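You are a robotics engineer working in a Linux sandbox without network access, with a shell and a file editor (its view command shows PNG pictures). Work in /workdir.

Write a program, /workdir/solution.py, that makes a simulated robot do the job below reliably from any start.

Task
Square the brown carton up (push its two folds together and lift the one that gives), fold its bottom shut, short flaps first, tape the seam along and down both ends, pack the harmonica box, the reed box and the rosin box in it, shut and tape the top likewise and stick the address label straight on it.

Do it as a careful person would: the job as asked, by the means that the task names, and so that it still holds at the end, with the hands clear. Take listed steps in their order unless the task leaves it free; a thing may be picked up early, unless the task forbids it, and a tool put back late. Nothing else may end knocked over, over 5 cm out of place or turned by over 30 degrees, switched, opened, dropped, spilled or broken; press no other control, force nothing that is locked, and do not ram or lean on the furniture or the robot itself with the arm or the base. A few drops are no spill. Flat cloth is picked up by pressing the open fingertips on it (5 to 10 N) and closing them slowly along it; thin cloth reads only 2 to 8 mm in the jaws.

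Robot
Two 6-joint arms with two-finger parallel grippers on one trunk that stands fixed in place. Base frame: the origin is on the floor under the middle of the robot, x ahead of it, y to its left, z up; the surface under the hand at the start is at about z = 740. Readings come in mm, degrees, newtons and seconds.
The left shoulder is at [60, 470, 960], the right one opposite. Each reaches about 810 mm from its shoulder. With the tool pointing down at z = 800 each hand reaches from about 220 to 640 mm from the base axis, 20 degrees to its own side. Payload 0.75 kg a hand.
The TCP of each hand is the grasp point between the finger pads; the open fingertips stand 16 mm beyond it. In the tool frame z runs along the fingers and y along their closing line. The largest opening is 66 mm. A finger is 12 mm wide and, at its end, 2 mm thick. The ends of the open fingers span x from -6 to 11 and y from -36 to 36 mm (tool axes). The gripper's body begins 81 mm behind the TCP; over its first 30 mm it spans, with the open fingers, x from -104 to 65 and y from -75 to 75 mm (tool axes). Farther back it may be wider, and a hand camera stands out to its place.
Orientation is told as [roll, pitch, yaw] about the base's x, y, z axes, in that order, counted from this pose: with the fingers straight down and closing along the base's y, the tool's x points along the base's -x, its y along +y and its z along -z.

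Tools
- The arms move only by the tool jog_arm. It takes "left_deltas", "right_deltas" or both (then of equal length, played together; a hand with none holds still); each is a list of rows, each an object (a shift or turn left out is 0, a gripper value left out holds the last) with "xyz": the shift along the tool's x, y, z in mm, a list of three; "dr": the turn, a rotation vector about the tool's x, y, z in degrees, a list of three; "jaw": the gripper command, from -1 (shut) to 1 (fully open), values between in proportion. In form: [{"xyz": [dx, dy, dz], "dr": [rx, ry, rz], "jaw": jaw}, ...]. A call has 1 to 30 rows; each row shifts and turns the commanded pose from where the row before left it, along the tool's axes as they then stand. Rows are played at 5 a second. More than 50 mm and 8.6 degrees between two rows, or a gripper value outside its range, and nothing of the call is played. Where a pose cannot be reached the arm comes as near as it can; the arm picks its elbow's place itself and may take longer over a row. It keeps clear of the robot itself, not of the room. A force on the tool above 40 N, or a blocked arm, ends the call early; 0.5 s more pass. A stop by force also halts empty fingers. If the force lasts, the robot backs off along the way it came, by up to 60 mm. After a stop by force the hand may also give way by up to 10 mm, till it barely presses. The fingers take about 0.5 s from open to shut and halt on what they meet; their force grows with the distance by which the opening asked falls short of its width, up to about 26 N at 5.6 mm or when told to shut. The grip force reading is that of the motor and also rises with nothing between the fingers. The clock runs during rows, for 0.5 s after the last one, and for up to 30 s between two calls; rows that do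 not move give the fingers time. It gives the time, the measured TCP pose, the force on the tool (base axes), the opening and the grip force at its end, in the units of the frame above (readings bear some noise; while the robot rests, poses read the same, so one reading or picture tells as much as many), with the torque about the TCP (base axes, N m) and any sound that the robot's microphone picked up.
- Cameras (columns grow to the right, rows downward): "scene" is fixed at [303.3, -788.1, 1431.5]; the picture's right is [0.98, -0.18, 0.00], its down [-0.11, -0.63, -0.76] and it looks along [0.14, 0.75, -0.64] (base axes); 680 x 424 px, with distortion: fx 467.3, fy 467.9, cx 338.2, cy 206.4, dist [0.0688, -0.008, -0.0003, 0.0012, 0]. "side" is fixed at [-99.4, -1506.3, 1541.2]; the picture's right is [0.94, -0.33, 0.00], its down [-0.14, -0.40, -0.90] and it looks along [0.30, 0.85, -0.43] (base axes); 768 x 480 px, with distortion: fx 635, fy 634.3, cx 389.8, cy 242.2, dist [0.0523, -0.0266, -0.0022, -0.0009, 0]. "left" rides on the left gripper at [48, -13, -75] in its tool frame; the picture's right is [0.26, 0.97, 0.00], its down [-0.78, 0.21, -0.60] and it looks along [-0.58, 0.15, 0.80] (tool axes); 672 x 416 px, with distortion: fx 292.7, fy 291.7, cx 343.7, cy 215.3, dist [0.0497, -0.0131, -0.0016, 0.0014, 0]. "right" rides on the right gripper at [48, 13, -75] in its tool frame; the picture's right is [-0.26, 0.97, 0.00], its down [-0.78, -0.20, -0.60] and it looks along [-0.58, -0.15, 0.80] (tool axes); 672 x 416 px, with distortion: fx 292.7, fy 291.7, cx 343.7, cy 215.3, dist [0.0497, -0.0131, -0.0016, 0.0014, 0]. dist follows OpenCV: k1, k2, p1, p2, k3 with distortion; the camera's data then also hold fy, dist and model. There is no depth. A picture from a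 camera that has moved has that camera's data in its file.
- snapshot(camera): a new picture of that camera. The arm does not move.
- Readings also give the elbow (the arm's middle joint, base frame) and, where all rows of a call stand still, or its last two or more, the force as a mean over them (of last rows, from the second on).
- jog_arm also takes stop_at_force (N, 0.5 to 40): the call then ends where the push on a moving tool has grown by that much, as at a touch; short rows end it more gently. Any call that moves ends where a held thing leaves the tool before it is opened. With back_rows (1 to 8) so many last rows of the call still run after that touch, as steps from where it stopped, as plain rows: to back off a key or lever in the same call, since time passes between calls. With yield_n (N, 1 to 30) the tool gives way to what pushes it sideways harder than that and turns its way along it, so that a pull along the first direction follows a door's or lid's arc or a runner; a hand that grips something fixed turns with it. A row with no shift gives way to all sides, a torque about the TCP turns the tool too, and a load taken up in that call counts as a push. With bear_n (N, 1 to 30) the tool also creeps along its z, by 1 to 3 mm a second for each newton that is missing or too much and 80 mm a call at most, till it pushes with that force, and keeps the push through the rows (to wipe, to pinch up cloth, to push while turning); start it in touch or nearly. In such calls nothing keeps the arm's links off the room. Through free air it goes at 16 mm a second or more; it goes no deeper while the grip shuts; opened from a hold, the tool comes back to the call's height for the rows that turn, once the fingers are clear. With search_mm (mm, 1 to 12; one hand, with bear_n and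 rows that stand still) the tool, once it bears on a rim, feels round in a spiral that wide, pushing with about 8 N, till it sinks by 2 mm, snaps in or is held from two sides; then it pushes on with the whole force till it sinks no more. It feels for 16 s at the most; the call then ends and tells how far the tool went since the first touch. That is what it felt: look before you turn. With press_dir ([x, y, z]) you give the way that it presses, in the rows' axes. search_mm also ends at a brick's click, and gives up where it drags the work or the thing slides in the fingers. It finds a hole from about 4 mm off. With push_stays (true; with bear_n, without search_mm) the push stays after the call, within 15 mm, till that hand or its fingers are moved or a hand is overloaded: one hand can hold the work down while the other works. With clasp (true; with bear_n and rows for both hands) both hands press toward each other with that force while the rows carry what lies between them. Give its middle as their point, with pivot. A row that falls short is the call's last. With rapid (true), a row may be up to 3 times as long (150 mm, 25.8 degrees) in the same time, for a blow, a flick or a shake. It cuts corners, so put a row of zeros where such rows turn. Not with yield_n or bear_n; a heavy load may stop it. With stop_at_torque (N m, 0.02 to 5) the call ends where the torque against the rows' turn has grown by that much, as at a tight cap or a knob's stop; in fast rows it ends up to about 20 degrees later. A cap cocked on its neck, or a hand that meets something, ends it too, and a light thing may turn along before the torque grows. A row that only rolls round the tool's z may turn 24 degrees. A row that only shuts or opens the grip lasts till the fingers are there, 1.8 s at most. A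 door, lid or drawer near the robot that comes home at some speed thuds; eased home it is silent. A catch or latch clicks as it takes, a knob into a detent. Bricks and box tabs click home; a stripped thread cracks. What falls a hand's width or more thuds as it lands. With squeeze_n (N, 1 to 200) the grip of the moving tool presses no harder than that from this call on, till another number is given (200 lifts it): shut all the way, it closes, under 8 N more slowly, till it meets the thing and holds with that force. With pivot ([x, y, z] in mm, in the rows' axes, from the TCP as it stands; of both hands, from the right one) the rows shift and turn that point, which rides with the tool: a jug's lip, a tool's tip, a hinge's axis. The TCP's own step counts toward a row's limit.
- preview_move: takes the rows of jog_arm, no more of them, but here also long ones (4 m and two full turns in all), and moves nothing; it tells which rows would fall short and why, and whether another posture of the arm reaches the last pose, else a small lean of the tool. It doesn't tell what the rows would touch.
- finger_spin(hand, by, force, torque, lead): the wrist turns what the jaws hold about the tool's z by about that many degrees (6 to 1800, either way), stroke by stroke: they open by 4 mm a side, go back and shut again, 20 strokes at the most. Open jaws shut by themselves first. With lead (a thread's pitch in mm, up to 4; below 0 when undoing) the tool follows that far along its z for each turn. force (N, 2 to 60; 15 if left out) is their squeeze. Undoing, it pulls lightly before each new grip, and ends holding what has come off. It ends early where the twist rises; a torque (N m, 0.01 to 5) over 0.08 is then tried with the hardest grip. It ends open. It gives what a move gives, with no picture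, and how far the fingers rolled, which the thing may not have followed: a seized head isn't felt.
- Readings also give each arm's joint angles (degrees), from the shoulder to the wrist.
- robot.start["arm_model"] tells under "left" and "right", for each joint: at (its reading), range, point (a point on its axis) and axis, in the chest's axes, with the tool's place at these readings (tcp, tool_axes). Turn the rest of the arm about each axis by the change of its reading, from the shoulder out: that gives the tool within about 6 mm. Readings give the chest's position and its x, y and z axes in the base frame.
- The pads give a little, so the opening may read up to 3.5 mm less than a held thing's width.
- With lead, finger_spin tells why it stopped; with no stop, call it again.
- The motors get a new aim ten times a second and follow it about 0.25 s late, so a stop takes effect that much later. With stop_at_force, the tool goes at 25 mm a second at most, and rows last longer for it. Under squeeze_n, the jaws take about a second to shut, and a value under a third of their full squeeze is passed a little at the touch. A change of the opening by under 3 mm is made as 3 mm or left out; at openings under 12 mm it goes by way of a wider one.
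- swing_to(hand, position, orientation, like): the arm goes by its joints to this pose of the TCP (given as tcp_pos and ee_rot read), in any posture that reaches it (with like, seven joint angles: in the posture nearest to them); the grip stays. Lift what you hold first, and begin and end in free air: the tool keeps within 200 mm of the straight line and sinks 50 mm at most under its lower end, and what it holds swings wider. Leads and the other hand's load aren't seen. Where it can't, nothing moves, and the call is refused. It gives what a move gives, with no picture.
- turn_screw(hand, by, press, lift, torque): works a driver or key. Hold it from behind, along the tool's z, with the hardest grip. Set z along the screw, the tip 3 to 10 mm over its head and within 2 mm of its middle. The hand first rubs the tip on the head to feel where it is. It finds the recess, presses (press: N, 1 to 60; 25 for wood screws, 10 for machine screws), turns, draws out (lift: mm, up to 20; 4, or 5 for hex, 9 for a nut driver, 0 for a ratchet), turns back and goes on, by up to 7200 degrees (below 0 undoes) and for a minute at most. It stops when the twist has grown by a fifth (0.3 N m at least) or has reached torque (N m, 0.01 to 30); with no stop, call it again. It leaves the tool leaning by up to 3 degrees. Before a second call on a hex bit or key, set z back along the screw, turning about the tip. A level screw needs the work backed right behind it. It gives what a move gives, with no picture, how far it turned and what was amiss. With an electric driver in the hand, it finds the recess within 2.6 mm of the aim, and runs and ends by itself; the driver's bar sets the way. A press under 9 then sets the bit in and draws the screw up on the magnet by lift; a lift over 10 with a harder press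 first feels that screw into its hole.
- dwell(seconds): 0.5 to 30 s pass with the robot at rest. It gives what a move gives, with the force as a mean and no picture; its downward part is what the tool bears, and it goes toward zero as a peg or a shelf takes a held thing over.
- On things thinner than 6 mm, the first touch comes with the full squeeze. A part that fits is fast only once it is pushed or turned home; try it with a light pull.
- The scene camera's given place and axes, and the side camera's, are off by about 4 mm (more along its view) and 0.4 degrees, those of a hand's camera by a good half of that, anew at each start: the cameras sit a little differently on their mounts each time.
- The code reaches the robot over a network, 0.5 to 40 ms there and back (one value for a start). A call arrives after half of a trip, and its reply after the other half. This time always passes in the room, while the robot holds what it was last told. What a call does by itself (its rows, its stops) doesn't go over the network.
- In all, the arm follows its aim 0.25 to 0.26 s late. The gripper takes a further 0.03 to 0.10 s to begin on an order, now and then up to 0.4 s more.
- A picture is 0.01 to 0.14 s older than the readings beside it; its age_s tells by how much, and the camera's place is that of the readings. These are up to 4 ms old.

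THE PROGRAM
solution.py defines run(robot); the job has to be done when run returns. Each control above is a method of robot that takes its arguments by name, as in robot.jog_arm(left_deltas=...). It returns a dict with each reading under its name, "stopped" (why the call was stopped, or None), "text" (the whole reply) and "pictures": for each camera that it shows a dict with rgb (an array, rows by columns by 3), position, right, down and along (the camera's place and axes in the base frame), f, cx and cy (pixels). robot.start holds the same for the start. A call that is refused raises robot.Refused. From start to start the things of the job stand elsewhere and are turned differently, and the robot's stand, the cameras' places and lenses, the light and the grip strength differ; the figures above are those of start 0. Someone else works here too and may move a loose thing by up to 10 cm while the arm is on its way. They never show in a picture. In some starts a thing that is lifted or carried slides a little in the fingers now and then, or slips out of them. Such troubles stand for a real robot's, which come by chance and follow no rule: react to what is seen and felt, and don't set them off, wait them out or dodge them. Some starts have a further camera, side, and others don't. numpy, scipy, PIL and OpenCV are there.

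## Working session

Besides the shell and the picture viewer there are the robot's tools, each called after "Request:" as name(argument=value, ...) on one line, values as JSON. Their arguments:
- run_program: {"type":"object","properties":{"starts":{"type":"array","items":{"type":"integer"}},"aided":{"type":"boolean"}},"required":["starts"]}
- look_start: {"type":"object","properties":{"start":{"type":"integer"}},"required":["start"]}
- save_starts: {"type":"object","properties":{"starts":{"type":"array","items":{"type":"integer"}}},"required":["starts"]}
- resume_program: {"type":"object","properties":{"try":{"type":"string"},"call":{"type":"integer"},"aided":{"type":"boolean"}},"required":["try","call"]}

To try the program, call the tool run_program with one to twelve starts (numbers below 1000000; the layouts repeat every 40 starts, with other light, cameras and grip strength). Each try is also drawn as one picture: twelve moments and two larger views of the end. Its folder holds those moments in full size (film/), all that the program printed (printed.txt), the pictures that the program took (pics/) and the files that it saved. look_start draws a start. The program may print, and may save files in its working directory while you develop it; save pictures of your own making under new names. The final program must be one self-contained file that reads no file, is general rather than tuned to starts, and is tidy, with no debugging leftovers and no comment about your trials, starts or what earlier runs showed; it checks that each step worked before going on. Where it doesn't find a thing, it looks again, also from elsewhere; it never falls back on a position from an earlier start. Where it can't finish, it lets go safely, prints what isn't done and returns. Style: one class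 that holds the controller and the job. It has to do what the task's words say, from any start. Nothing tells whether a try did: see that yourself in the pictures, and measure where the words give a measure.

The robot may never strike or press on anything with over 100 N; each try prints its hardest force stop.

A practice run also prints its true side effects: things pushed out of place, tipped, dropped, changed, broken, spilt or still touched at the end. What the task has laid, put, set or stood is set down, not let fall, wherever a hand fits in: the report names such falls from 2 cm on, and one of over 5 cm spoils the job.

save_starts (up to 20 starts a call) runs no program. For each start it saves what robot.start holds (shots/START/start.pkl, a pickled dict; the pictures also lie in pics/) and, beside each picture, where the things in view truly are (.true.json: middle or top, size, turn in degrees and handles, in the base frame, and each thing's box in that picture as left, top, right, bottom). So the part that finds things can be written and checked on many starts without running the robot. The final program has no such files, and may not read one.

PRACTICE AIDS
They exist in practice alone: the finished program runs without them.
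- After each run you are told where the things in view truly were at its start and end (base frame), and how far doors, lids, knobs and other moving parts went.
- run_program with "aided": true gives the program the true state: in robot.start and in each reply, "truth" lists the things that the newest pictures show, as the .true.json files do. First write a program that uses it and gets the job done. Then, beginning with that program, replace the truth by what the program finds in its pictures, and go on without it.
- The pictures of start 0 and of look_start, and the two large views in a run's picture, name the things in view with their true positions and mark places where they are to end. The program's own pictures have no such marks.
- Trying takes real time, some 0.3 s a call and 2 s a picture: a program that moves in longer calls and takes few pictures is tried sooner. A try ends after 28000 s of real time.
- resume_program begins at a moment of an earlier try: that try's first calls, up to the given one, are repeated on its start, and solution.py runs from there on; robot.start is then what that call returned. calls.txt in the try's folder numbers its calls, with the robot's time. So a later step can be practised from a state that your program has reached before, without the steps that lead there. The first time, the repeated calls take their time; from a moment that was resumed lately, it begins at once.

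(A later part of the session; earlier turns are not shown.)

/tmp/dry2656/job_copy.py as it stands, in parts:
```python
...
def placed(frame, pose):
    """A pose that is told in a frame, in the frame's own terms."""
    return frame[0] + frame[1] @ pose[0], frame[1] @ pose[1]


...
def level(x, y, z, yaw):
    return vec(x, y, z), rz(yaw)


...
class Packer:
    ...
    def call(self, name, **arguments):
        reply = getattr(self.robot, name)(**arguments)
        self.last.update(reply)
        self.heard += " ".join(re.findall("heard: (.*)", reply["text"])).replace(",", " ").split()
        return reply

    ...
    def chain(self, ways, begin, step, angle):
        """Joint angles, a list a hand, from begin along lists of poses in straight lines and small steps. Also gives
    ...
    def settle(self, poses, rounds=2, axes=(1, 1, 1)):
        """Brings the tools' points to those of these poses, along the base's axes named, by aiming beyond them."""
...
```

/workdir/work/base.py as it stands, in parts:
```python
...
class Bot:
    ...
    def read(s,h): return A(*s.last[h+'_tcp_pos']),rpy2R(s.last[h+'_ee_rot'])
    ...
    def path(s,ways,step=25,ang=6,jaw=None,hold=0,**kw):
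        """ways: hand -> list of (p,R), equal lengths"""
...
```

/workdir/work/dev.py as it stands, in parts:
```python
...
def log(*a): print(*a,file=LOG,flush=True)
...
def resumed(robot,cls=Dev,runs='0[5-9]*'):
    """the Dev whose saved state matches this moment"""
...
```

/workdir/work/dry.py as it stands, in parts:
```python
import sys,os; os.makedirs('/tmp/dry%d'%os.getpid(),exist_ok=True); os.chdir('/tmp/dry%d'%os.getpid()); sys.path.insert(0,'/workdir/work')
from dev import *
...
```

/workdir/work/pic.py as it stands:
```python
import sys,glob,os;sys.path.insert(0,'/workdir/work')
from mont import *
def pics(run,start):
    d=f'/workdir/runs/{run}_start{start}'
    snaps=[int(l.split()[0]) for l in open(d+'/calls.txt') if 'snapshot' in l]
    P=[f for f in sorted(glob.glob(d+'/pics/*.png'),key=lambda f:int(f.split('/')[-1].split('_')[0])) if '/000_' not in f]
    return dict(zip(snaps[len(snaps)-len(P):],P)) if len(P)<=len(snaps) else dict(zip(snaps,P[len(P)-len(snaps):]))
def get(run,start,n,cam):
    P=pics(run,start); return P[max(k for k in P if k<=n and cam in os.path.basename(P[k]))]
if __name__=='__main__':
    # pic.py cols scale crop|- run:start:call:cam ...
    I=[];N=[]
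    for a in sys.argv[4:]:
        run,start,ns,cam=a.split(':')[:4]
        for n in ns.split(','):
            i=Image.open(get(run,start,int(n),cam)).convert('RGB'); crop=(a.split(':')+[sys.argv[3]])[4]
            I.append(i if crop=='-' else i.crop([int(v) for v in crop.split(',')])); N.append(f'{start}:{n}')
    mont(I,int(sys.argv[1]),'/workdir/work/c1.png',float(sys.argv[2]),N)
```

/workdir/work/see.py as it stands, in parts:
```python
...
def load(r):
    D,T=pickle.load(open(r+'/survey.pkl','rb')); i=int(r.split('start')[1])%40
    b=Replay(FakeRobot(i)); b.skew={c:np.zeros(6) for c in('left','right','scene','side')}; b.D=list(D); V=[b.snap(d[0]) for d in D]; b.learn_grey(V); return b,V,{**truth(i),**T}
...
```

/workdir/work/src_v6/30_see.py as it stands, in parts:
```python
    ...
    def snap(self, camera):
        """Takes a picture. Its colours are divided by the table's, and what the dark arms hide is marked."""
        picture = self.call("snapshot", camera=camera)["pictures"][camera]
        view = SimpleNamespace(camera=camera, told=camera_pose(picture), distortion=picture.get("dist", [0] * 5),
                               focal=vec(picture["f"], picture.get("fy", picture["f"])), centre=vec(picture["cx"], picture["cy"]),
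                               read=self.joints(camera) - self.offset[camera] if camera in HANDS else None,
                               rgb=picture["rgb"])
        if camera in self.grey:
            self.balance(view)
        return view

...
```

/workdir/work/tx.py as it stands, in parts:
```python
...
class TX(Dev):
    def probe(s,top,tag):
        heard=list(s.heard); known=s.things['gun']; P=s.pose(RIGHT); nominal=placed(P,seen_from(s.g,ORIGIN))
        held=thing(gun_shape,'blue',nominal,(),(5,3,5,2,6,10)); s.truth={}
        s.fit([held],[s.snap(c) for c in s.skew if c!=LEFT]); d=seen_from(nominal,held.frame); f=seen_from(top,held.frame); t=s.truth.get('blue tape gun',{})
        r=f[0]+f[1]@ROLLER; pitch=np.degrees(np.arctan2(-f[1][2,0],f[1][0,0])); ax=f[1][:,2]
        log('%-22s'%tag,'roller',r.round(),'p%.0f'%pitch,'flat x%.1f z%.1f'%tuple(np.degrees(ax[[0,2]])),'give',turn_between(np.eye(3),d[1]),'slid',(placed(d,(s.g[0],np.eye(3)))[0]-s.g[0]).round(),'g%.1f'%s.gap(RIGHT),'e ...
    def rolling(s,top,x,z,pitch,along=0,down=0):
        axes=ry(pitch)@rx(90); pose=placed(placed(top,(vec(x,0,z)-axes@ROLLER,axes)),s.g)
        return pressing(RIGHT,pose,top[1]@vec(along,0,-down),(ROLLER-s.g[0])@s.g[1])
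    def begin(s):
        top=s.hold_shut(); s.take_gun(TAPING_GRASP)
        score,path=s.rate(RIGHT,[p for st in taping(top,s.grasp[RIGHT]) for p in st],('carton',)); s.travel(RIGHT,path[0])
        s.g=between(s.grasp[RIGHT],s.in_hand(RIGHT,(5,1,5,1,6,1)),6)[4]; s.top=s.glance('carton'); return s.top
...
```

```bash
cd /workdir; awk '/== s.* tape the/{p=1} /^half/{if(p)print; p=0} p' runs/068_start16/log.txt | grep -v "chosen\|^near\|^both\|case.*gun  (\|taping score" | awk '!/^     carton/ || /blue/' | sed -e 's/ L p\[.* R p/ R p/' -e 's/ 90 bbf.*(.blue ./ gun/' | cut -c1-190 | head -60; grep -h SURVEY runs/068_start16/log.txt; grep -h "^lifted" runs/068_start*/log.txt | sed 's/.* g/g/' | tr '\n' ' '; python3 - <<'E'
import pickle,glob
for s in (0,2,11,8,1,12,16,20):
    fs=sorted(glob.glob(f'/workdir/runs/068_start{s}/s*.pkl'))
    import sys; sys.path.insert(0,f'/workdir/runs/068_start{s}'); 
    out=[]
    for f in fs:
        try: l=pickle.load(open(f,'rb'))['last']; out.append(max(l['right_grasp_force'],l['left_grasp_force']))
        except Exception as e: out.append(-1)
    print(s,max(out))
E
```

```text
== s14 #338 t=619 19:03 tape the bottom
    case26/2 carton upturn (414,-134,-47) [39.9 91.  39.1 88.6] err [-0.5  3.5 -0.4] [ 1. -1.  1.  1.] a0.82 tilt 90 
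    case27/2 carton upturn (423,-125,-44) [88.  90.9 39.  89.7] err [-0.9  0.8 -1.8] [ 0. -1.  2.  0.] a0.84 tilt 90 
    case28/2 carton upturn (420,-128,-44) [90.3 90.9 90.1 90.1] err [-0.4  2.5 -1.5] [-0. -1. -0. -0.] a0.79 tilt 90 
lifted #372 R p[ 513 -628  873] e[-1 -3 -3] F[  0   0 -10] g21.8
     carton [360.0, -190.0, 876.0] -44.0 gun, [549.0, -611.0, 872.0], 7.0, 8)
    case31 in_hand gun shift [ 1.3  1.5 -2.9] turn [0.  9.  1.4] fit [ 578.9 -279.8 1016.3] tilt 98.7 pitch 80.0 truth {'centre': [582.0, -284.0, 1017.0], 'yaw': 86.0, 'tilt': 97}
    case32/2 carton upturn (420,-128,-44) [90.3 90.9 90.3 90.4] err [-0.7  2.2 -1.3] [-0. -1. -0. -0.] a0.85 tilt 90 
   pitches 128 14
   heard ['rip']
on #385 R p[ 609 -304 1060] e[ 2 -8  6] F[-8 -1 -7] g22.5
     carton [360.0, -190.0, 876.0] -44.0 gun, [602.0, -305.0, 1019.0], 135.0, 90)
     roller [122.5   3.1  13.7] heard 1 {'rip'}
  SOUND #386 heard: snap, rip, rip
   heard ['snap', 'rip', 'rip', 'rip', 'rip', 'rip']
half #388 R p[ 447 -146 1120] e[ 1 -1 15] F[4 2 2] g21.8
== s16 #430 t=794 19:07 tape the bottom
    case35/2 carton upturn (420,-127,-44) [90.3 90.9 90.3 90.6] err [-0.5  2.1 -1.5] [-0. -1. -0. -1.] a0.79 tilt 90 
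    case36/2 carton upturn (420,-127,-44) [90.3 90.9 90.3 90.6] err [-0.4  2.4 -1.6] [-2. -1. -0. -1.] a0.78 tilt 90 
    case37/2 carton upturn (420,-127,-44) [90.3 90.9 90.3 90.6] err [-0.9  1.8 -1.5] [-0. -1. -0. -1.] a0.79 tilt 90 
lifted #464 R p[ 517 -621  875] e[-1  3 -1] F[ 0  0 -9] g21.8
     carton [360.0, -190.0, 876.0] -44.0 gun, [556.0, -603.0, 877.0], 8.0, 7)
    case40 in_hand gun shift [ 0.7 -0.3 -2.3] turn [ 0.8 10.3  1.7] fit [ 578.2 -279.1 1025.3] tilt 100.6 pitch 78.5 truth {'centre': [582.0, -283.0, 1024.0], 'yaw': 84.0, 'tilt': 97}
    case41/2 carton upturn (420,-128,-44) [90.3 90.9 90.3 90.6] err [-0.8  2.8 -1.4] [-0. -1. -0. -1.] a0.82 tilt 90 
   pitches 128 18
   heard ['rip', 'rip', 'rip']
on #477 R p[ 615 -307 1058] e[  5 -13   2] F[-12  -3  -8] g22.5
     carton [360.0, -190.0, 876.0] -44.0 gun, [604.0, -310.0, 1015.0], 137.0, 89)
     roller [128.6   2.8   9.1] heard 18 {'snap', 'rip'}
   heard ['rip', 'rip', 'rip', 'rip', 'rip']
half #480 R p[ 450 -146 1122] e[ 2 -4 15] F[6 2 7] g22.1
== s25 #736 t=1358 19:17 tape the top
    case61/2 carton uprigh (416,-132,-49) [39.2 88.8 40.1 87.9] err [0.3 1.4 0.8] [1. 1. 1. 2.] a0.93 tilt 90 
    case62/2 carton uprigh (425,-125,-44) [87.4 89.6 40.1 89.5] err [-0.3  2.6  0.5] [1. 0. 1. 0.] a0.93 tilt 90 
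    case63/2 carton uprigh (425,-125,-44) [90.3 90.  90.1 90. ] err [-0.8  2.3  0.4] [-0.  0. -0.  0.] a0.91 tilt 90 
lifted #770 R p[ 516 -627  875] e[-4 -1 -1] F[ 0  1 -9] g21.8
     carton [485.0, -63.0, 792.0] -44.0 90 btf=90 ftf=90 ltf=90 lw=89 rbf=89 rtf=90 rw=89 ('blue ', [552.0, -610.0, 875.0], 8.0, 8)
    case66 in_hand gun shift [ 1.8  0.3 -2.8] turn [0.1 9.4 1.1] fit [ 586.4 -276.2  940. ] tilt 99.9 pitch 79.2 truth {'centre': [589.0, -280.0, 940.0], 'yaw': 84.0, 'tilt': 98}
    case67/2 carton uprigh (425,-125,-44) [90.3 90.  90.1 90. ] err [-0.8  2.1  0.4] [-0.  0. -0.  0.] a0.92 tilt 90 
   pitches 124 22
   heard ['rip']
on #782 R p[ 616 -293  971] e[  5 -12  -6] F[ 3 -2 -9] g22.9
     carton [484.0, -63.0, 792.0] -44.0 gun, [609.0, -298.0, 929.0], 138.0, 89)
     roller [125.5   0.6   1.2] heard 14 {'rip', 'snap'}
  SOUND #783 heard: snap, rip, rip, rip
   heard ['snap', 'rip', 'rip', 'rip', 'rip', 'rip', 'rip']
half #785 R p[ 453 -141 1036] e[ 4  2 16] F[6 2 4] g22.1
== s27 #827 t=1532 19:22 tape the top
    case70/2 carton uprigh (424,-125,-44) [90.2 90.1 90.3 90.1] err [0.1 2.4 0.4] [-0. -0. -0. -0.] a0.91 tilt 90 
    case71/2 carton uprigh (424,-125,-44) [90.2 90.1 90.3 90.1] err [0.2 2.4 0.5] [-2. -0. -0. -0.] a0.88 tilt 90 
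    case72/2 carton uprigh (424,-125,-44) [90.2 90.  90.3 90. ] err [0.1 2.  0.4] [-0.  0. -0.  0.] a0.88 tilt 90 
lifted #861 R p[ 520 -633  876] e[-3 -1  0] F[ 0  0 -8] g21.8
     carton [485.0, -63.0, 792.0] -44.0 90 btf=90 ftf=90 ltf=90 lw=89 rtf=90 rw=89 ('blue ', [558.0, -615.0, 876.0], 8.0, 8)
    case75 in_hand gun shift [ 0.8 -0.7 -2.4] turn [-0.  10.7  1.3] fit [ 585.6 -271.5  942.4] tilt 101.2 pitch 77.9 truth {'centre': [589.0, -275.0, 942.0], 'yaw': 82.0, 'tilt': 98}
    case76/2 carton uprigh (425,-125,-44) [90.3 90.  90.3 90. ] err [-0.8  2.   0.5] [-0.  0. -0.  0.] a0.90 tilt 90 
   pitches 124 22
   heard ['rip']
on #874 R p[ 619 -292  971] e[  8 -12  -6] F[ 3 -2 -9] g22.9
     carton [485.0, -63.0, 792.0] -44.0 90 btf=90 ftf=90 ltf=90 lw=89 rtf=90 rw=89 ('blue ', [612.0, -296.0, 929.0], 139.0, 89)
     roller [127.3   3.5   0.7] heard 17 {'snap', 'rip'}
SURVEY t=108 edge 298.0 448.0 off [ 0.5  0.3  0.1 -2.3  1.   5.6] [-0.3 -0.3  0.2  1.6  0.   1.5] real 97
g21.8 g21.8 g21.8 g21.8 g21.8 g21.8 g21.8 g21.8 g21.8 g21.8 g21.8 g21.8 g21.8 g21.8 g21.9 g21.9 g21.7 g21.8 g21.8 0 24.8
2 21.7
11 21.4
8 23.8
1 32.7
12 19.1
16 0.2
20 24.4
```

```bash
cd /workdir; cat > solution.py <<'E'
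import sys; sys.path.insert(0,'/workdir/work')
from tx import *
def run(robot):
    b=resumed(robot,TX)
    try:
        top0=b.begin(); end=LENGTH+11; log('grip',b.last['right_grasp_force'])
        def dabs(p,F,D,zs=(-40,-27,-14,-2)): return [w for z in zs for w in ((end+5,z+2,p),(end,z,p,-F,D))]
        def roll(p,F): return [(end,-44,p,-F),(end,-22,p,-F),(end,0,p,-F),(end,8,p,-F)]
        for y,name,p,L in ((-55,'dab',128,dabs(128,4.5,3)),(0,'roll3',128,roll(128,3)),(55,'roll104',104,roll(104,4.5)),(0,'dab112',112,dabs(112,4.5,3)),(0,'dab light',128,dabs(128,3,2)),(0,'dab hard',128,dabs(128,6.5,4.5)),(0,'roll140',140,roll(140,4))):
            top=placed(top0,level(0,y,0,0)); log('--',name)
            if not b.chain({RIGHT:[b.rolling(top,end+22,30,p),b.rolling(top,end+22,-44,p)]},b.aimed,20,5): log('no reach'); continue
            b.go(RIGHT,b.rolling(top,end+22,30,p),b.rolling(top,end+22,-44,p),step=10); b.settle({RIGHT:b.rolling(top,end+22,-44,p)}); b.heard=[]
            for w in L:
                b.go(RIGHT,b.rolling(top,*w),step=5,hold=1)
                if len(w)>3: b.probe(top,str(w).replace(' ',''))
            b.go(RIGHT,*[b.rolling(top,*w) for w in ([(end+5,4,p),(end+3,22,p)] if 'dab' in name else [(end,22,p,-3)])+[(LENGTH-6,21,p),(LENGTH-15,19,p),(LENGTH-17,14,p,0,4.5),(LENGTH-50,14,p-15,0,5)]],step=5,hold=1); log('top',b.heard); b.heard=[]
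            b.go(RIGHT,b.rolling(top,LENGTH-50,150,p-15),b.rolling(top,end+32,130,p-10),step=10); log('lift',b.heard); b.heard=[]
            if y: b.call('snapshot',camera='scene'); b.call('snapshot',camera='side' if 'side' in b.skew else 'scene')
    except Exception: log(traceback.format_exc()[-700:])
E
```

```text
(no output)
```

Request:
resume_program(try="068_start16", call=338, aided=true)

```text
start 16: the program ran to its end; ended at 701 s after 66 calls; force stops 0; side effects: post carton back bottom is still touched; post carton front bottom is still touched; post gun is still touched; picture: runs/069_start16/film.png
truly, at the start (base frame, mm): brown carton middle [443.0, -233.0, 742.0], turned -91.0 degrees; harmonica box middle [403.0, 53.0, 755.0], turned -132.0 degrees; brown carton inside top [398.0, -232.0, 828.0], turned -91.0 degrees; reed box middle [507.0, -40.0, 753.0], turned -87.0 degrees; rosin box middle [458.0, 254.0, 754.0], turned -41.0 degrees; address label middle [623.0, 144.0, 815.0], turned -108.0 degrees; brown carton left bottom flap middle [354.0, -196.0, 749.0], turned to 0.0 degrees (shut 90.0, open 0.0); brown carton front bottom flap middle [349.0, -231.0, 742.0], turned to 0.0 degrees (shut 90.0, open 0.0); brown carton left wall middle [444.0, -198.0, 749.0], turned to 2.0 degrees (shut 90.0, open 0.0); brown carton left top flap middle [534.0, -200.0, 749.0], turned to 0.0 degrees (shut 90.0, open 0.0); brown carton back bottom flap middle [346.0, -401.0, 752.0], turned to 0.0 degrees (shut 90.0, open 0.0); brown carton front top flap middle [537.0, -235.0, 742.0], turned to 0.0 degrees (shut 90.0, open 0.0); brown carton back wall middle [439.0, -403.0, 752.0], turned to 178.0 degrees (shut 90.0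, open 0.0); brown carton right bottom flap middle [349.0, -436.0, 745.0], turned to -0.0 degrees (shut 90.0, open 0.0); brown carton right wall middle [439.0, -438.0, 745.0], turned to 2.0 degrees (shut 90.0, open 0.0); brown carton back top flap middle [533.0, -405.0, 752.0], turned to 0.0 degrees (shut 90.0, open 0.0)
truly, at the end (base frame, mm): brown carton middle [359.0, -190.0, 876.0], turned -44.0 degrees; harmonica box middle [476.0, 347.0, 755.0], turned 179.0 degrees; brown carton inside top [420.0, -128.0, 921.0], turned -44.0 degrees; reed box middle [356.0, 338.0, 753.0], turned 179.0 degrees; rosin box middle [543.0, 255.0, 754.0], turned 0.0 degrees; address label middle [623.0, 144.0, 815.0], turned -108.0 degrees; brown carton left bottom flap middle [364.0, -74.0, 923.0], turned to 90.2 degrees (shut 90.0, open 0.0); blue tape gun middle [506.0, -295.0, 1047.0], turned 134.0 degrees; brown carton left wall middle [334.0, -44.0, 876.0], turned to 88.9 degrees (shut 90.0, open 0.0); brown carton back bottom flap middle [452.0, -98.0, 927.0], turned to 90.3 degrees (shut 90.0, open 0.0); brown carton front bottom flap middle [389.0, -159.0, 927.0], turned to 90.3 degrees (shut 90.0, open 0.0); brown carton back wall middle [483.0, -67.0, 876.0], turned to 91.1 degrees (shut 90.0, open 0.0); brown carton right bottom flap middle [478.0, -183.0, 923.0], turned to 90.9 degrees (shut 90.0, open 0.0); brown carton left top flap middle [334.0, -43.0, 786.0], turned to -0.0 degrees (shut 90.0, open 0.0); brown carton front top flap middle [361.0, -188.0, 783.0], turned to 3.6 degrees (shut 90.0, open 0.0); brown carton right wall middle [508.0, -214.0, 876.0], turned to 88.9 degrees (shut 90.0, open 0.0)
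truly, parts that move: brown carton left bottom flap turns from 90 (shut) to 0 (open) degrees: 0 at the start, 0 to 151.6 on the way, 90.2 at the end; brown carton front bottom flap turns from 90 (shut) to 0 (open) degrees: 0 at the start, -0.4 to 90.3 on the way, 90.3 at the end; brown carton left wall turns from 90 (shut) to 0 (open) degrees: 2 at the start, 2 to 135 on the way, 88.9 at the end; brown carton left top flap turns from 90 (shut) to 0 (open) degrees: 0 at the start, 0 to 0 on the way, -0 at the end; brown carton back bottom flap turns from 90 (shut) to 0 (open) degrees: 0 at the start, -3.2 to 90.3 on the way, 90.3 at the end; brown carton front top flap turns from 90 (shut) to 0 (open) degrees: 0 at the start, -0.7 to 3.6 on the way, 3.6 at the end; brown carton back wall turns from 90 (shut) to 0 (open) degrees: 178 at the start, 45 to 178 on the way, 91.1 at the end; brown carton right bottom flap turns from 90 (shut) to 0 (open) degrees: -0 at the start, -0 to 149.5 on the way, 90.9 at the end
```

```bash
cd /workdir; grep -v "^   *case\|carton \[\|chosen\|SOUND" runs/069_start16/log.txt | sed -e 's/slid [^g]*//' -e 's/ a0\..$//' | cut -c1-160
```

```text
resuming /workdir/runs/068_start16/s14.pkl
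near #347 L p[ 367  -64 1045] e[ 1 -1  3] F[ 1 -2  3] g65.5 R p[ 441 -202  948] e[ 3  4 10] F[4 3 7] g0.0
both #352 L p[369 -63 947] e[11 -7 43] F[ 4 -4 22] g65.7 R p[ 440 -203  946] e[3 3 9] F[3 1 7] g0.0
lifted #371 L p[367 -65 947] e[10 -8 42] F[ 2 -1 22] g65.5 R p[ 513 -625  874] e[ 0  0 -2] F[ 0  1 -9] g21.8
grip 20.6
-- dab
(134.5,-40,128,-4.5,3) roller [137.   7. -48.] p127 flat x-2.3 z-1.9 give [0.4 2.7 1.4] g22.1 e [15. -7.  1.] T 90 []
(134.5,-27,128,-4.5,3) roller [136.   6. -34.] p127 flat x-0.8 z-2.3 give [-0.7  2.1  1.2] g22.1 e [14. -5.  2.] T 91 []
(134.5,-14,128,-4.5,3) roller [137.   5. -22.] p127 flat x-1.0 z-1.4 give [-0.3  1.8  1.3] g22.1 e [13. -6.  2.] T 90 []
(134.5,-2,128,-4.5,3)  roller [136.   5.  -9.] p127 flat x-0.3 z-1.7 give [-0.6  1.6  1.3] g22.1 e [13. -5.  4.] T 91 []
top []
Traceback (most recent call last):
  File "solution.py", line 17, in run
    b.go(RIGHT,b.rolling(top,LENGTH-50,150,p-15),b.rolling(top,end+32,130,p-10),step=10); log('lift',b.heard); b.heard=[]
    ~~~~^^^^^^^^^^^^^^^^^^^^^^^^^^^^^^^^^^^^^^^^^^^^^^^^^^^^^^^^^^^^^^^^^^^^^^^^^^^^^^^^
  File "/workdir/runs/069_start16/job_copy.py", line 701, in go
    self.follow({hand: poses}, **options)
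    ~~~~~~~~~~~^^^^^^^^^^^^^^^^^^^^^^^^^^
  File "/workdir/runs/069_start16/job_copy.py", line 696, in follow
    raise RuntimeError("a pose is out of reach")
RuntimeError: a pose is out of reach
```

```bash
cd /workdir; python3 - <<'E'
s=open('solution.py').read()
s=s.replace("(-55,'dab',128,dabs(128,4.5,3)),(0,'roll3',128,roll(128,3)),(55,'roll104',104,roll(104,4.5))","(0,'dab',128,dabs(128,4.5,3)),(0,'roll3',128,roll(128,3)),(0,'roll4.5',128,roll(128,4.5)),(0,'roll104',104,roll(104,4.5))")
s=s.replace("b.rolling(top,LENGTH-50,150,p-15),b.rolling(top,end+32,130,p-10)","b.rolling(top,LENGTH-50,90,p-15),b.rolling(top,end+22,70,p-10)")
open('solution.py','w').write(s)
E
```

```text
(no output)
```

Request:
resume_program(try="068_start16", call=338, aided=true)

```text
start 16: the program ran to its end; ended at 731 s after 87 calls; force stops 0; side effects: post carton back bottom is still touched; post carton front bottom is still touched; post gun is still touched; picture: runs/070_start16/film.png
truly, at the start (base frame, mm): brown carton middle [443.0, -233.0, 742.0], turned -91.0 degrees; harmonica box middle [403.0, 53.0, 755.0], turned -132.0 degrees; brown carton inside top [398.0, -232.0, 828.0], turned -91.0 degrees; reed box middle [507.0, -40.0, 753.0], turned -87.0 degrees; rosin box middle [458.0, 254.0, 754.0], turned -41.0 degrees; address label middle [623.0, 144.0, 815.0], turned -108.0 degrees; brown carton left bottom flap middle [354.0, -196.0, 749.0], turned to 0.0 degrees (shut 90.0, open 0.0); brown carton front bottom flap middle [349.0, -231.0, 742.0], turned to 0.0 degrees (shut 90.0, open 0.0); brown carton left wall middle [444.0, -198.0, 749.0], turned to 2.0 degrees (shut 90.0, open 0.0); brown carton left top flap middle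 [534.0, -200.0, 749.0], turned to 0.0 degrees (shut 90.0, open 0.0); brown carton back bottom flap middle [346.0, -401.0, 752.0], turned to 0.0 degrees (shut 90.0, open 0.0); brown carton front top flap middle [537.0, -235.0, 742.0], turned to 0.0 degrees (shut 90.0, open 0.0); brown carton back wall middle [439.0, -403.0, 752.0], turned to 178.0 degrees (shut 90.0, open 0.0); brown carton right bottom flap middle [349.0, -436.0, 745.0], turned to -0.0 degrees (shut 90.0, open 0.0); brown carton right wall middle [439.0, -438.0, 745.0], turned to 2.0 degrees (shut 90.0, open 0.0); brown carton back top flap middle [533.0, -405.0, 752.0], turned to 0.0 degrees (shut 90.0, open 0.0)
truly, at the end (base frame, mm): brown carton middle [359.0, -191.0, 876.0], turned -44.0 degrees; harmonica box middle [476.0, 347.0, 755.0], turned 179.0 degrees; brown carton inside top [419.0, -128.0, 921.0], turned -44.0 degrees; reed box middle [356.0, 338.0, 753.0], turned 179.0 degrees; address label middle [623.0, 144.0, 815.0], turned -108.0 degrees; brown carton left bottom flap middle [364.0, -75.0, 923.0], turned to 90.6 degrees (shut 90.0, open 0.0); blue tape gun middle [582.0, -296.0, 1127.0], turned 133.0 degrees; brown carton left wall middle [333.0, -44.0, 876.0], turned to 88.9 degrees (shut 90.0, open 0.0); brown carton back bottom flap middle [452.0, -99.0, 927.0], turned to 90.3 degrees (shut 90.0, open 0.0); brown carton front bottom flap middle [389.0, -160.0, 927.0], turned to 90.3 degrees (shut 90.0, open 0.0); brown carton back wall middle [482.0, -68.0, 876.0], turned to 91.1 degrees (shut 90.0, open 0.0); brown carton right bottom flap middle [478.0, -184.0, 923.0], turned to 90.9 degrees (shut 90.0, open 0.0); brown carton left top flap middle [333.0, -44.0, 786.0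], turned to -0.0 degrees (shut 90.0, open 0.0); brown carton front top flap middle [361.0, -189.0, 783.0], turned to 3.5 degrees (shut 90.0, open 0.0); brown carton right wall middle [508.0, -214.0, 876.0], turned to 88.9 degrees (shut 90.0, open 0.0); brown carton right top flap middle [508.0, -214.0, 787.0], turned to 0.0 degrees (shut 90.0, open 0.0)
truly, parts that move: brown carton left bottom flap turns from 90 (shut) to 0 (open) degrees: 0 at the start, 0 to 90.6 on the way, 90.6 at the end; brown carton front bottom flap turns from 90 (shut) to 0 (open) degrees: 0 at the start, 0 to 90.3 on the way, 90.3 at the end; brown carton left wall turns from 90 (shut) to 0 (open) degrees: 2 at the start, 2 to 89.5 on the way, 88.9 at the end; brown carton left top flap turns from 90 (shut) to 0 (open) degrees: 0 at the start, 0 to 0 on the way, -0 at the end; brown carton back bottom flap turns from 90 (shut) to 0 (open) degrees: 0 at the start, 0 to 90.3 on the way, 90.3 at the end; brown carton front top flap turns from 90 (shut) to 0 (open) degrees: 0 at the start, -0.9 to 3.5 on the way, 3.5 at the end; brown carton back wall turns from 90 (shut) to 0 (open) degrees: 178 at the start, 90.5 to 178 on the way, 91.1 at the end; brown carton right bottom flap turns from 90 (shut) to 0 (open) degrees: -0 at the start, -0 to 91 on the way, 90.9 at the end
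```

```bash
cd /workdir; grep -v "^   *case\|carton \[\|chosen\|SOUND\|^near\|^both\|^lifted" runs/070_start16/log.txt | sed -e 's/slid [^g]*//' -e 's/ a0\..$//' -e 's/flat.*give/give/' | tr -s ' ' | cut -c1-140
```

```text
resuming /workdir/runs/068_start16/s14.pkl
grip 20.4
-- dab
no reach
-- roll3
no reach
-- roll4.5
no reach
-- roll104
(134.5,-44,104,-4.5) roller [139. 8. -48.] p101 give [-0.4 1.9 3.9] g22.5 e [14. -4. 2.] T 91 []
(134.5,-22,104,-4.5) roller [138. 6. -30.] p100 give [-0.3 1.8 4.9] g22.7 e [12. -5. -1.] T 90 []
(134.5,0,104,-4.5) roller [137. 7. -1.] p100 give [-0.4 1.7 4.9] g22.7 e [10. -5. 6.] T 91 []
(134.5,8,104,-4.5) roller [110. 12. 14.] p105 give [0. 2.6 0.1] g21.8 e [-2. -0. 6.] T 90 []
top ['rip', 'rip', 'rip']
lift ['snap']
-- dab112
(134.5,-40,112,-4.5,3) roller [137. 5. -51.] p110 give [-0.7 1.6 2.6] g22.1 e [16. -4. 2.] T 90 ['rip']
(134.5,-27,112,-4.5,3) roller [137. 6. -39.] p110 give [-0.6 1.7 2.7] g22.3 e [16. -4. 2.] T 90 []
(134.5,-14,112,-4.5,3) roller [137. 5. -24.] p110 give [-0.4 1.7 2.4] g22.1 e [16. -5. 4.] T 90 ['rip']
(134.5,-2,112,-4.5,3) roller [136. 5. -16.] p110 give [-0.6 1.6 2.7] g22.3 e [15. -4. 0.] T 90 ['rip']
top ['rip', 'rip']
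lift ['snap']
-- dab light
no reach
-- dab hard
no reach
-- roll140
no reach
```

```bash
cd /workdir; python3 - <<'E'
import re
s=open('solution.py').read()
i=s.index("for y,name,p,L in"); j=s.index("\n",i)
s=s[:i]+"for y,name,p,L in [(0,'dab %s'%(k,),k[0],dabs(*k,zs=(-36,-23,-10,2))) for k in ((124,4.5,3),(112,3,2),(112,6.5,5),(124,6.5,5),(124,3,3),(100,4.5,4),(112,4.5,5))]:"+s[j:]
s=s.replace("b.rolling(top,end+22,30,p)","b.rolling(top,end+22,20,100)").replace("end+22,70,p-10","end+22,70,100").replace("LENGTH-50,90,p-15","LENGTH-50,90,100")
open('solution.py','w').write(s)
E
```

```text
(no output)
```

Request:
resume_program(try="068_start16", call=338, aided=true)

```text
start 16: the program ran to its end; ended at 919 s after 223 calls; force stops 0; side effects: post carton back bottom is still touched; post carton front bottom is still touched; post gun is still touched; picture: runs/071_start16/film.png
truly, at the start (base frame, mm): brown carton middle [443.0, -233.0, 742.0], turned -91.0 degrees; harmonica box middle [403.0, 53.0, 755.0], turned -132.0 degrees; brown carton inside top [398.0, -232.0, 828.0], turned -91.0 degrees; reed box middle [507.0, -40.0, 753.0], turned -87.0 degrees; rosin box middle [458.0, 254.0, 754.0], turned -41.0 degrees; address label middle [623.0, 144.0, 815.0], turned -108.0 degrees; brown carton left bottom flap middle [354.0, -196.0, 749.0], turned to 0.0 degrees (shut 90.0, open 0.0); brown carton front bottom flap middle [349.0, -231.0, 742.0], turned to 0.0 degrees (shut 90.0, open 0.0); brown carton left wall middle [444.0, -198.0, 749.0], turned to 2.0 degrees (shut 90.0, open 0.0); brown carton left top flap middle [534.0, -200.0, 749.0], turned to 0.0 degrees (shut 90.0, open 0.0); brown carton back bottom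 flap middle [346.0, -401.0, 752.0], turned to 0.0 degrees (shut 90.0, open 0.0); brown carton front top flap middle [537.0, -235.0, 742.0], turned to 0.0 degrees (shut 90.0, open 0.0); brown carton back wall middle [439.0, -403.0, 752.0], turned to 178.0 degrees (shut 90.0, open 0.0); brown carton right bottom flap middle [349.0, -436.0, 745.0], turned to -0.0 degrees (shut 90.0, open 0.0); brown carton right wall middle [439.0, -438.0, 745.0], turned to 2.0 degrees (shut 90.0, open 0.0); brown carton back top flap middle [533.0, -405.0, 752.0], turned to 0.0 degrees (shut 90.0, open 0.0)
truly, at the end (base frame, mm): brown carton middle [358.0, -190.0, 876.0], turned -44.0 degrees; harmonica box middle [476.0, 347.0, 755.0], turned 179.0 degrees; brown carton inside top [418.0, -128.0, 921.0], turned -44.0 degrees; reed box middle [356.0, 338.0, 753.0], turned 179.0 degrees; address label middle [623.0, 144.0, 815.0], turned -108.0 degrees; brown carton left bottom flap middle [362.0, -75.0, 923.0], turned to 90.7 degrees (shut 90.0, open 0.0); brown carton left wall middle [332.0, -44.0, 876.0], turned to 89.0 degrees (shut 90.0, open 0.0); brown carton back bottom flap middle [451.0, -98.0, 927.0], turned to 90.3 degrees (shut 90.0, open 0.0); brown carton front bottom flap middle [388.0, -159.0, 927.0], turned to 90.3 degrees (shut 90.0, open 0.0); blue tape gun middle [583.0, -286.0, 1102.0], turned 107.0 degrees; brown carton back wall middle [480.0, -67.0, 876.0], turned to 91.0 degrees (shut 90.0, open 0.0); brown carton right bottom flap middle [477.0, -183.0, 922.0], turned to 90.9 degrees (shut 90.0, open 0.0); brown carton left top flap middle [332.0, -44.0, 786.0], turned to -0.0 degrees (shut 90.0, open 0.0); brown carton front top flap middle [360.0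, -188.0, 783.0], turned to 3.6 degrees (shut 90.0, open 0.0); brown carton right wall middle [508.0, -213.0, 876.0], turned to 89.0 degrees (shut 90.0, open 0.0); brown carton right top flap middle [507.0, -213.0, 787.0], turned to 0.0 degrees (shut 90.0, open 0.0)
truly, parts that move: brown carton left bottom flap turns from 90 (shut) to 0 (open) degrees: 0 at the start, 0 to 90.7 on the way, 90.7 at the end; brown carton front bottom flap turns from 90 (shut) to 0 (open) degrees: 0 at the start, 0 to 90.3 on the way, 90.3 at the end; brown carton left wall turns from 90 (shut) to 0 (open) degrees: 2 at the start, 2 to 89.5 on the way, 89 at the end; brown carton left top flap turns from 90 (shut) to 0 (open) degrees: 0 at the start, 0 to 0 on the way, -0 at the end; brown carton back bottom flap turns from 90 (shut) to 0 (open) degrees: 0 at the start, 0 to 90.3 on the way, 90.3 at the end; brown carton front top flap turns from 90 (shut) to 0 (open) degrees: 0 at the start, -0.9 to 3.6 on the way, 3.6 at the end; brown carton back wall turns from 90 (shut) to 0 (open) degrees: 178 at the start, 90.5 to 178 on the way, 91 at the end; brown carton right bottom flap turns from 90 (shut) to 0 (open) degrees: -0 at the start, -0 to 91 on the way, 90.9 at the end
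```

```bash
cd /workdir; grep -v "^   *case\|carton \[\|chosen\|SOUND\|^near\|^both\|^lifted" runs/071_start16/log.txt | sed -e 's/slid [^g]*//' -e 's/ a0\..$//' -e 's/flat.*give \[[^]]*\]//' -e 's/^([^)]*) *roller//' -e 's/T 9.//' | tr -s ' ' | tr '\n' '|' | sed 's/|--/\n/g' | cut -c1-330
```

```text
resuming /workdir/runs/068_start16/s14.pkl|grip 21.3
 dab (124, 4.5, 3)| [137. 5. -49.] p122 g22.1 e [16. -7. -0.] ['rip']| [136. 5. -35.] p122 g22.1 e [16. -6. -1.] []| [136. 4. -23.] p122 g22.1 e [15. -6. -0.] []| [135. 5. -11.] p122 g22.1 e [15. -5. -1.] ['rip', 'rip']|top ['rip']|lift ['rip', 'snap']
 dab (112, 3, 2)| [138. 6. -44.] p111 g22.1 e [13. -5. -0.] []| [137. 6. -33.] p111 g22.1 e [12. -4. -0.] []| [135. 9. -16.] p112 g22.1 e [12. -4. 0.] []| [135. 8. -5.] p111 g22.1 e [11. -3. -1.] []|top ['rip', 'rip']|lift ['snap']
 dab (112, 6.5, 5)| [136. 3. -57.] p109 g22.7 e [20. -7. 1.] T 89 []| [137. 5. -48.] p107 g22.9 e [18. -7. -1.] T 89 ['rip']| [136. 4. -29.] p108 g22.7 e [19. -7. 6.] T 89 ['rip', 'rip']| [137. 8. -21.] p107 g22.9 e [18. -6. 3.] T 89 ['rip']|top ['rip', 'rip', 'rip']|lift ['snap']
 dab (124, 6.5, 5)| [135. 2. -65.] p119 g23.1 e [19. -7. 3.] T 89 []| [137. 8. -52.] p118 g22.9 e [20. -8. 4.] T 89 ['rip']| [137. 10. -47.] p118 g23.1 e [19. -7. -2.] T 89 []| [137. 9. -36.] p118 g23.1 e [19. -8. -2.] T 89 ['rip']|top ['rip']|lift []
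 dab (124, 3, 3)| [134. 3. -58.] p122 g22.1 e [15. -6. 1.] []| [134. 4. -46.] p122 g22.1 e [15. -6. -0.] ['rip']| [134. 3. -33.] p122 g22.1 e [15. -5. -1.] []| [134. 3. -21.] p122 g22.1 e [14. -5. -0.] []|top ['rip']|lift []
 dab (100, 4.5, 4)| [136. 10. -64.] p97 g22.1 e [15. -5. 1.] T 89 []| [134. 6. -52.] p98 g22.3 e [15. -5. 0.] T 89 ['rip']| [137. 14. -35.] p97 g22.1 e [16. -5. 5.] T 89 []| [138. 14. -26.] p97 g22.1 e [16. -5. 2.] T 89 []|top ['rip']|lift []
 dab (112, 4.5, 5)| [136. 9. -79.] p107 g22.7 e [15. -7. -1.] []| [135. 19. -63.] p107 g22.7 e [14. -5. 4.] []| [137. 22. -44.] p108 g22.7 e [15. -6. 5.] []| [137. 24. -36.] p108 g22.7 e [15. -6. 1.] []|top ['rip']|lift ['rip']|
```

```bash
cd /workdir; for s in 0 2 11 8 1 12 16; do echo -n "$s: "; grep -h -A2 "pitches" runs/068_start$s/log.txt | grep "^   heard" | sed -e "s/heard//" -e "s/[' ]//g" | tr '\n' ' '; echo; done; echo; awk '/== s.* tape the/{p=1} p' runs/068_start20/log.txt | cut -c1-220 | head -40 | tail -28
```

```text
0: [rip,rip] [rip,rip] 
2: [rip,rip] [rip,rip,rip] 
11: [rip,rip] [rip,rip] 
8: [rip,rip] [rip,snap,rip,snap,rip,rip] 
1: [rip,rip,rip] [rip,rip] 
12: [rip,rip] 
16: [rip] [rip,rip,rip] [rip] [rip] [rip,snap,rip] [rip] 

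lifted #319 L p[330 -79 947] e[ 8 -9 42] F[ 0  3 23] g65.8 R p[ 472 -584  876] e[0 1 0] F[ -1   0 -10] g21.7
     carton [322.0, -199.0, 876.0] -45.0 90 bbf=90 fbf=90 ftf=2 lbf=90 lw=89 rbf=90 ('blue ', [497.0, -550.0, 879.0], 30.0, 1)
   taping score 2.9999999999999005
  STOP #321 stopped in row 10 (right hand): the held thing left the tool; the commanded pose is now the measured one
  SOUND #321 heard: thud
   TROUBLE a move was stopped: stopped in row 10 (right hand): the held thing left the tool; the commanded pose is now the measured one
== s12 #321 t=648 19:05 recover
   chosen ('left', (-47.70210755427748, 48, 470, 0)) score 33
   chosen ('right', (60.705595953681424, 48, 470, 0)) score 32
    case27/4 carton upturn (380,-136,-45) [53.4 90.2 53.4 88.4] err [ 0.7 -2.4 -0.7] [ 1. -0.  1.  2.] a0.79 tilt 90 
   chosen ('right', (35.27791973954704, 48, 470, 0)) score 34
    case28/3 gun NOT FOUND
   chosen ('right', (40.27791973954704, 48, 470, 0)) score 34
    case29/6 gun NOT FOUND
   chosen ('right', (0.27791973954703764, 35, 470, -90)) score 31
    case30/9 gun NOT FOUND
   TROUBLE the gun isn't found
== s13 #345 t=678 19:06 recover
   chosen ('left', (-47.17156888015583, 48, 470, 0)) score 34
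   chosen ('right', (45.961750383036005, 35, 470, -90)) score 33
    case31/4 carton upturn (380,-136,-45) [53.4 90.2 53.4 88.4] err [ 0.5 -3.9 -1.2] [ 2. -0. -0.  2.] a0.71 tilt 90 
   chosen ('right', (5.277919739547038, 35, 470, -90)) score 33
    case32/3 gun NOT FOUND
   chosen ('right', (40.27791973954704, 35, 470, -45)) score 32
    case33/6 gun NOT FOUND
   chosen ('right', (0.27791973954703764, 35, 470, -90)) score 32
    case34/9 gun NOT FOUND
   TROUBLE the gun isn't found
```

```bash
cd /workdir; grep -n "^32[0-9] \|^33[0-9] " runs/068_start20/calls.txt | cut -d' ' -f1,4 | tr '\n' ' '; python3 work/pic.py 2 0.9 - 068:20:319,337:scene 068:20:337,345:right; cat work/src/30_see.py
```

```text
320:320 jog_arm 321:321 jog_arm 322:322 jog_arm 323:323 jog_arm 324:324 jog_arm 325:325 jog_arm 326:326 jog_arm 327:327 jog_arm 328:328 snapshot 329:329 jog_arm 330:330 swing_to 331:331 snapshot 332:332 snapshot 333:333 snapshot 334:334 jog_arm 335:335 snapshot 336:336 snapshot 337:337 snapshot 338:338 jog_arm 339:339 snapshot 
    # ---- Finding things

    def snap(self, camera):
        """Takes a picture. Its colours are divided by the table's, and what the dark arms hide is marked."""
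        picture = self.call("snapshot", camera=camera)["pictures"][camera]
        view = SimpleNamespace(camera=camera, told=camera_pose(picture), distortion=picture.get("dist", [0] * 5),
                               focal=vec(picture["f"], picture.get("fy", picture["f"])), centre=vec(picture["cx"], picture["cy"]),
                               read=self.joints(camera) - self.offset[camera] if camera in HANDS else None,
                               rgb=picture["rgb"])
        if camera in self.grey:
            self.balance(view)
        return view

    def balance(self, view):
        view.balanced, view.likeness = cv2.GaussianBlur(view.rgb / self.grey[view.camera], (0, 0), 0.6), {}
        dark = (view.balanced.max(axis=2) < 0.5) & (np.ptp(view.balanced, axis=2) < 0.1)
        thick = cv2.morphologyEx(dark.astype(np.uint8), cv2.MORPH_OPEN, np.ones((7, 7)))
        view.hidden = cv2.dilate(thick, np.ones((5, 5))).astype(np.float32)

    def learn_grey(self, views):
        """Takes the colour of the table as each camera sees it."""
        for camera in {view.camera for view in views}:
            colours = np.vstack([self.from_above(view, view.rgb, TABLE)[20:70].reshape(-1, 3) for view in views if view.camera == camera])
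            colours = colours[colours.min(axis=1) > 60].astype(np.float32)
            least_brown = colours[np.argsort(colours[:, 0] / colours[:, 2])]
            self.grey[camera] = np.median(least_brown[len(colours) // 10:len(colours) // 2], axis=0)
        for view in views:
            self.balance(view)

    def eye(self, view, arm=None, skew=None):
        """Where the camera truly was."""
        camera = view.camera
        skew = self.skew[camera] if skew is None else skew
        pose = placed(view.told, (skew[:3], turn(skew[3:])))
        if camera not in HANDS:
            return pose
        offset, shift = (self.offset[camera], self.shift[camera]) if arm is None else (arm[:6], arm[6:])
        return placed(shifted(forward(camera, view.read + offset), shift), seen_from(forward(camera, view.read), pose))

    def from_above(self, view, image, height, beyond=0):
        """An image of a view, laid out on the level GRID at a height."""
        points = np.column_stack([GRID.reshape(-1, 2), np.full(GRID.size // 2, height)])
        return sample(image, project(view, self.eye(view), points).reshape(GRID.shape), beyond)

    def search(self, sought, views, within=2000, turns=range(0, 360, 6)):
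        """Sets a thing that stands level to the place and turn at which it best shows its colour, and its surroundings don't."""
        solids = sought.shape(*sought.extras)
        lines = np.array([pair for solid in solids for pair in itertools.combinations(0.9 * solid + 0.1 * solid.mean(axis=0), 2)])
        lengths = np.linalg.norm(lines[:, 1] - lines[:, 0], axis=1)
        lines = lines[self.random.choice(len(lines), 100, p=lengths / lengths.sum())]
        corners = np.vstack(solids)
        ring = np.array([corners[np.argmax(corners @ (way + UP / 100))] + 20 * way for way in (rz(a)[0] for a in range(5, 366, 15))])
        along = np.cumsum([0, *np.linalg.norm(np.diff(ring, axis=0), axis=1)])
        around = np.column_stack([np.interp(np.linspace(0, along[-1], 40), along, values) for values in ring.T])
        points = np.vstack([lines[:, 0] + self.random.random((100, 1)) * (lines[:, 1] - lines[:, 0]), around])
        weights = [1 / len(lines)] * len(lines) + [-0.5 / len(around)] * len(around)
        heights = np.round(points[:, 2] / 15) * 15 + sought.frame[0][2]
        maps = {}
        for height in set(heights):
            sight = [1 - self.from_above(view, view.hidden, height, 1) for view in views]
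            shown = [np.clip(1.6 * self.from_above(view, likeness(view, sought.colour), height) - 0.3, 0, 1) for view in views]
            maps[height] = np.sum(np.multiply(sight, shown), axis=0) / (np.sum(sight, axis=0) + 0.3)
        allowed = np.linalg.norm(GRID - sought.frame[0][:2], axis=2) < within
        best = 0, sought.frame
        for axes in (rz(angle) @ sought.frame[1] for angle in turns):
            score = allowed * sum(weight * cv2.warpAffine(maps[height], vec((1, 0, -y), (0, 1, -x)), GRID.shape[1::-1])
                                  for weight, height, (x, y, _) in zip(weights, heights, points @ axes.T / CELL))
            if score.max() > best[0]:
                best = score.max(), (vec(*GRID.reshape(-1, 2)[score.argmax()], sought.frame[0][2]), axes)
        sought.frame = best[1]
        return best[0]

    def fit(self, things, views, reaches=(14, 10, 7, 4, 3, 3), calibrate=False):
        """Moves things, and if asked the cameras and arms, till the things' outlines lie on the pictures' edges."""
        hands, cameras = (HANDS, sorted(self.grey)) if calibrate else ((), ())
        spreads = [each.spread for each in things] + [ARM_SPREAD for _ in hands] + [SKEW_SPREAD[int(c in HANDS)] for c in cameras]
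        splits = np.cumsum([len(s) for s in spreads])[:-1]
        spread = np.concatenate(spreads)
        values = np.concatenate([0 * each.spread for each in things] + [np.append(self.offset[h], self.shift[h]) for h in hands]
                                + [self.skew[c] for c in cameras])
        changes = np.diag(spread)[spread > 0]

        def state(values):
            parts = iter(np.split(values, splits))
            poses = [(placed(each.frame, (v[:3], turn(v[3:6]))), each.extras + v[6:]) for each, v in zip(things, parts)]
            return poses, dict(zip(hands, parts)), dict(zip(cameras, parts))

        def scene(values):
            poses, arms, skews = state(values)
            return ([[frame[0] + solid @ frame[1].T for solid in each.shape(*extras)] for each, (frame, extras) in zip(things, poses)],
                    [self.eye(view, arms.get(view.camera), skews.get(view.camera)) for view in views])

        def misses(values):
            solids, eyes = scene(values)
            corners = [np.vstack(shape) for shape in solids]
            return np.concatenate([[]] + [((project(views[v], eyes[v], corners[t][i] + share * (corners[t][j] - corners[t][i]))
                                            - pixels) * outward).sum(axis=1) for t, v, i, j, share, pixels, outward in matches])

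        for reach in reaches:
            solids, eyes = scene(values)
            matches, counts = [], np.zeros((len(things), 2))
            for (t, each), (v, view) in itertools.product(enumerate(things), enumerate(views)):
                i, j, share = outline(solids[t], eyes[v], 8 / view.focal[0])
                if not len(i):
                    continue
                corners = np.vstack(solids[t])
                pixels, ahead = (project(view, eyes[v], corners[i] + s * (corners[j] - corners[i])) for s in (share, share + 0.01))
                outward = (ahead - pixels)[:, ::-1] * (1, -1) / (np.linalg.norm(ahead - pixels, axis=1, keepdims=True) + 1e-9)
                away, found, in_sight = edges(view, each.colour, pixels, outward, reach)
                counts[t] += np.sum(found & in_sight & (np.abs(away) < 1.5)), np.sum(in_sight)
                matches.append((t, v, *[a[found] for a in (i, j, share, pixels + away[:, None] * outward, outward)]))
            errors = misses(values)
            slopes = np.column_stack([(misses(values + 1e-3 * change) - errors) * 1e3 for change in changes])
            step = np.zeros(len(changes))
            for soft in (0.3 + reach / 8) * vec(4, 2, 1, 1, 1, 1):
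                weighted = slopes.T / (1 + ((errors + slopes @ step) / soft) ** 2)
                step = -np.linalg.solve(weighted @ slopes + np.eye(len(step)), weighted @ errors + values[spread > 0] / spread[spread > 0])
            values = values + step @ changes
        poses, arms, skews = state(values)
        self.debug = matches, misses(values), scene(values)
        for each, pose, (agreeing, in_sight) in zip(things, poses, counts):
            (each.frame, each.extras), each.agreement = pose, agreeing / (in_sight + 5)
        for hand, arm in arms.items():
            self.aimed[hand] = self.aimed[hand] + arm[:6] - self.offset[hand]
            self.offset[hand], self.shift[hand] = arm[:6], arm[6:]
        self.skew.update(skews)
```

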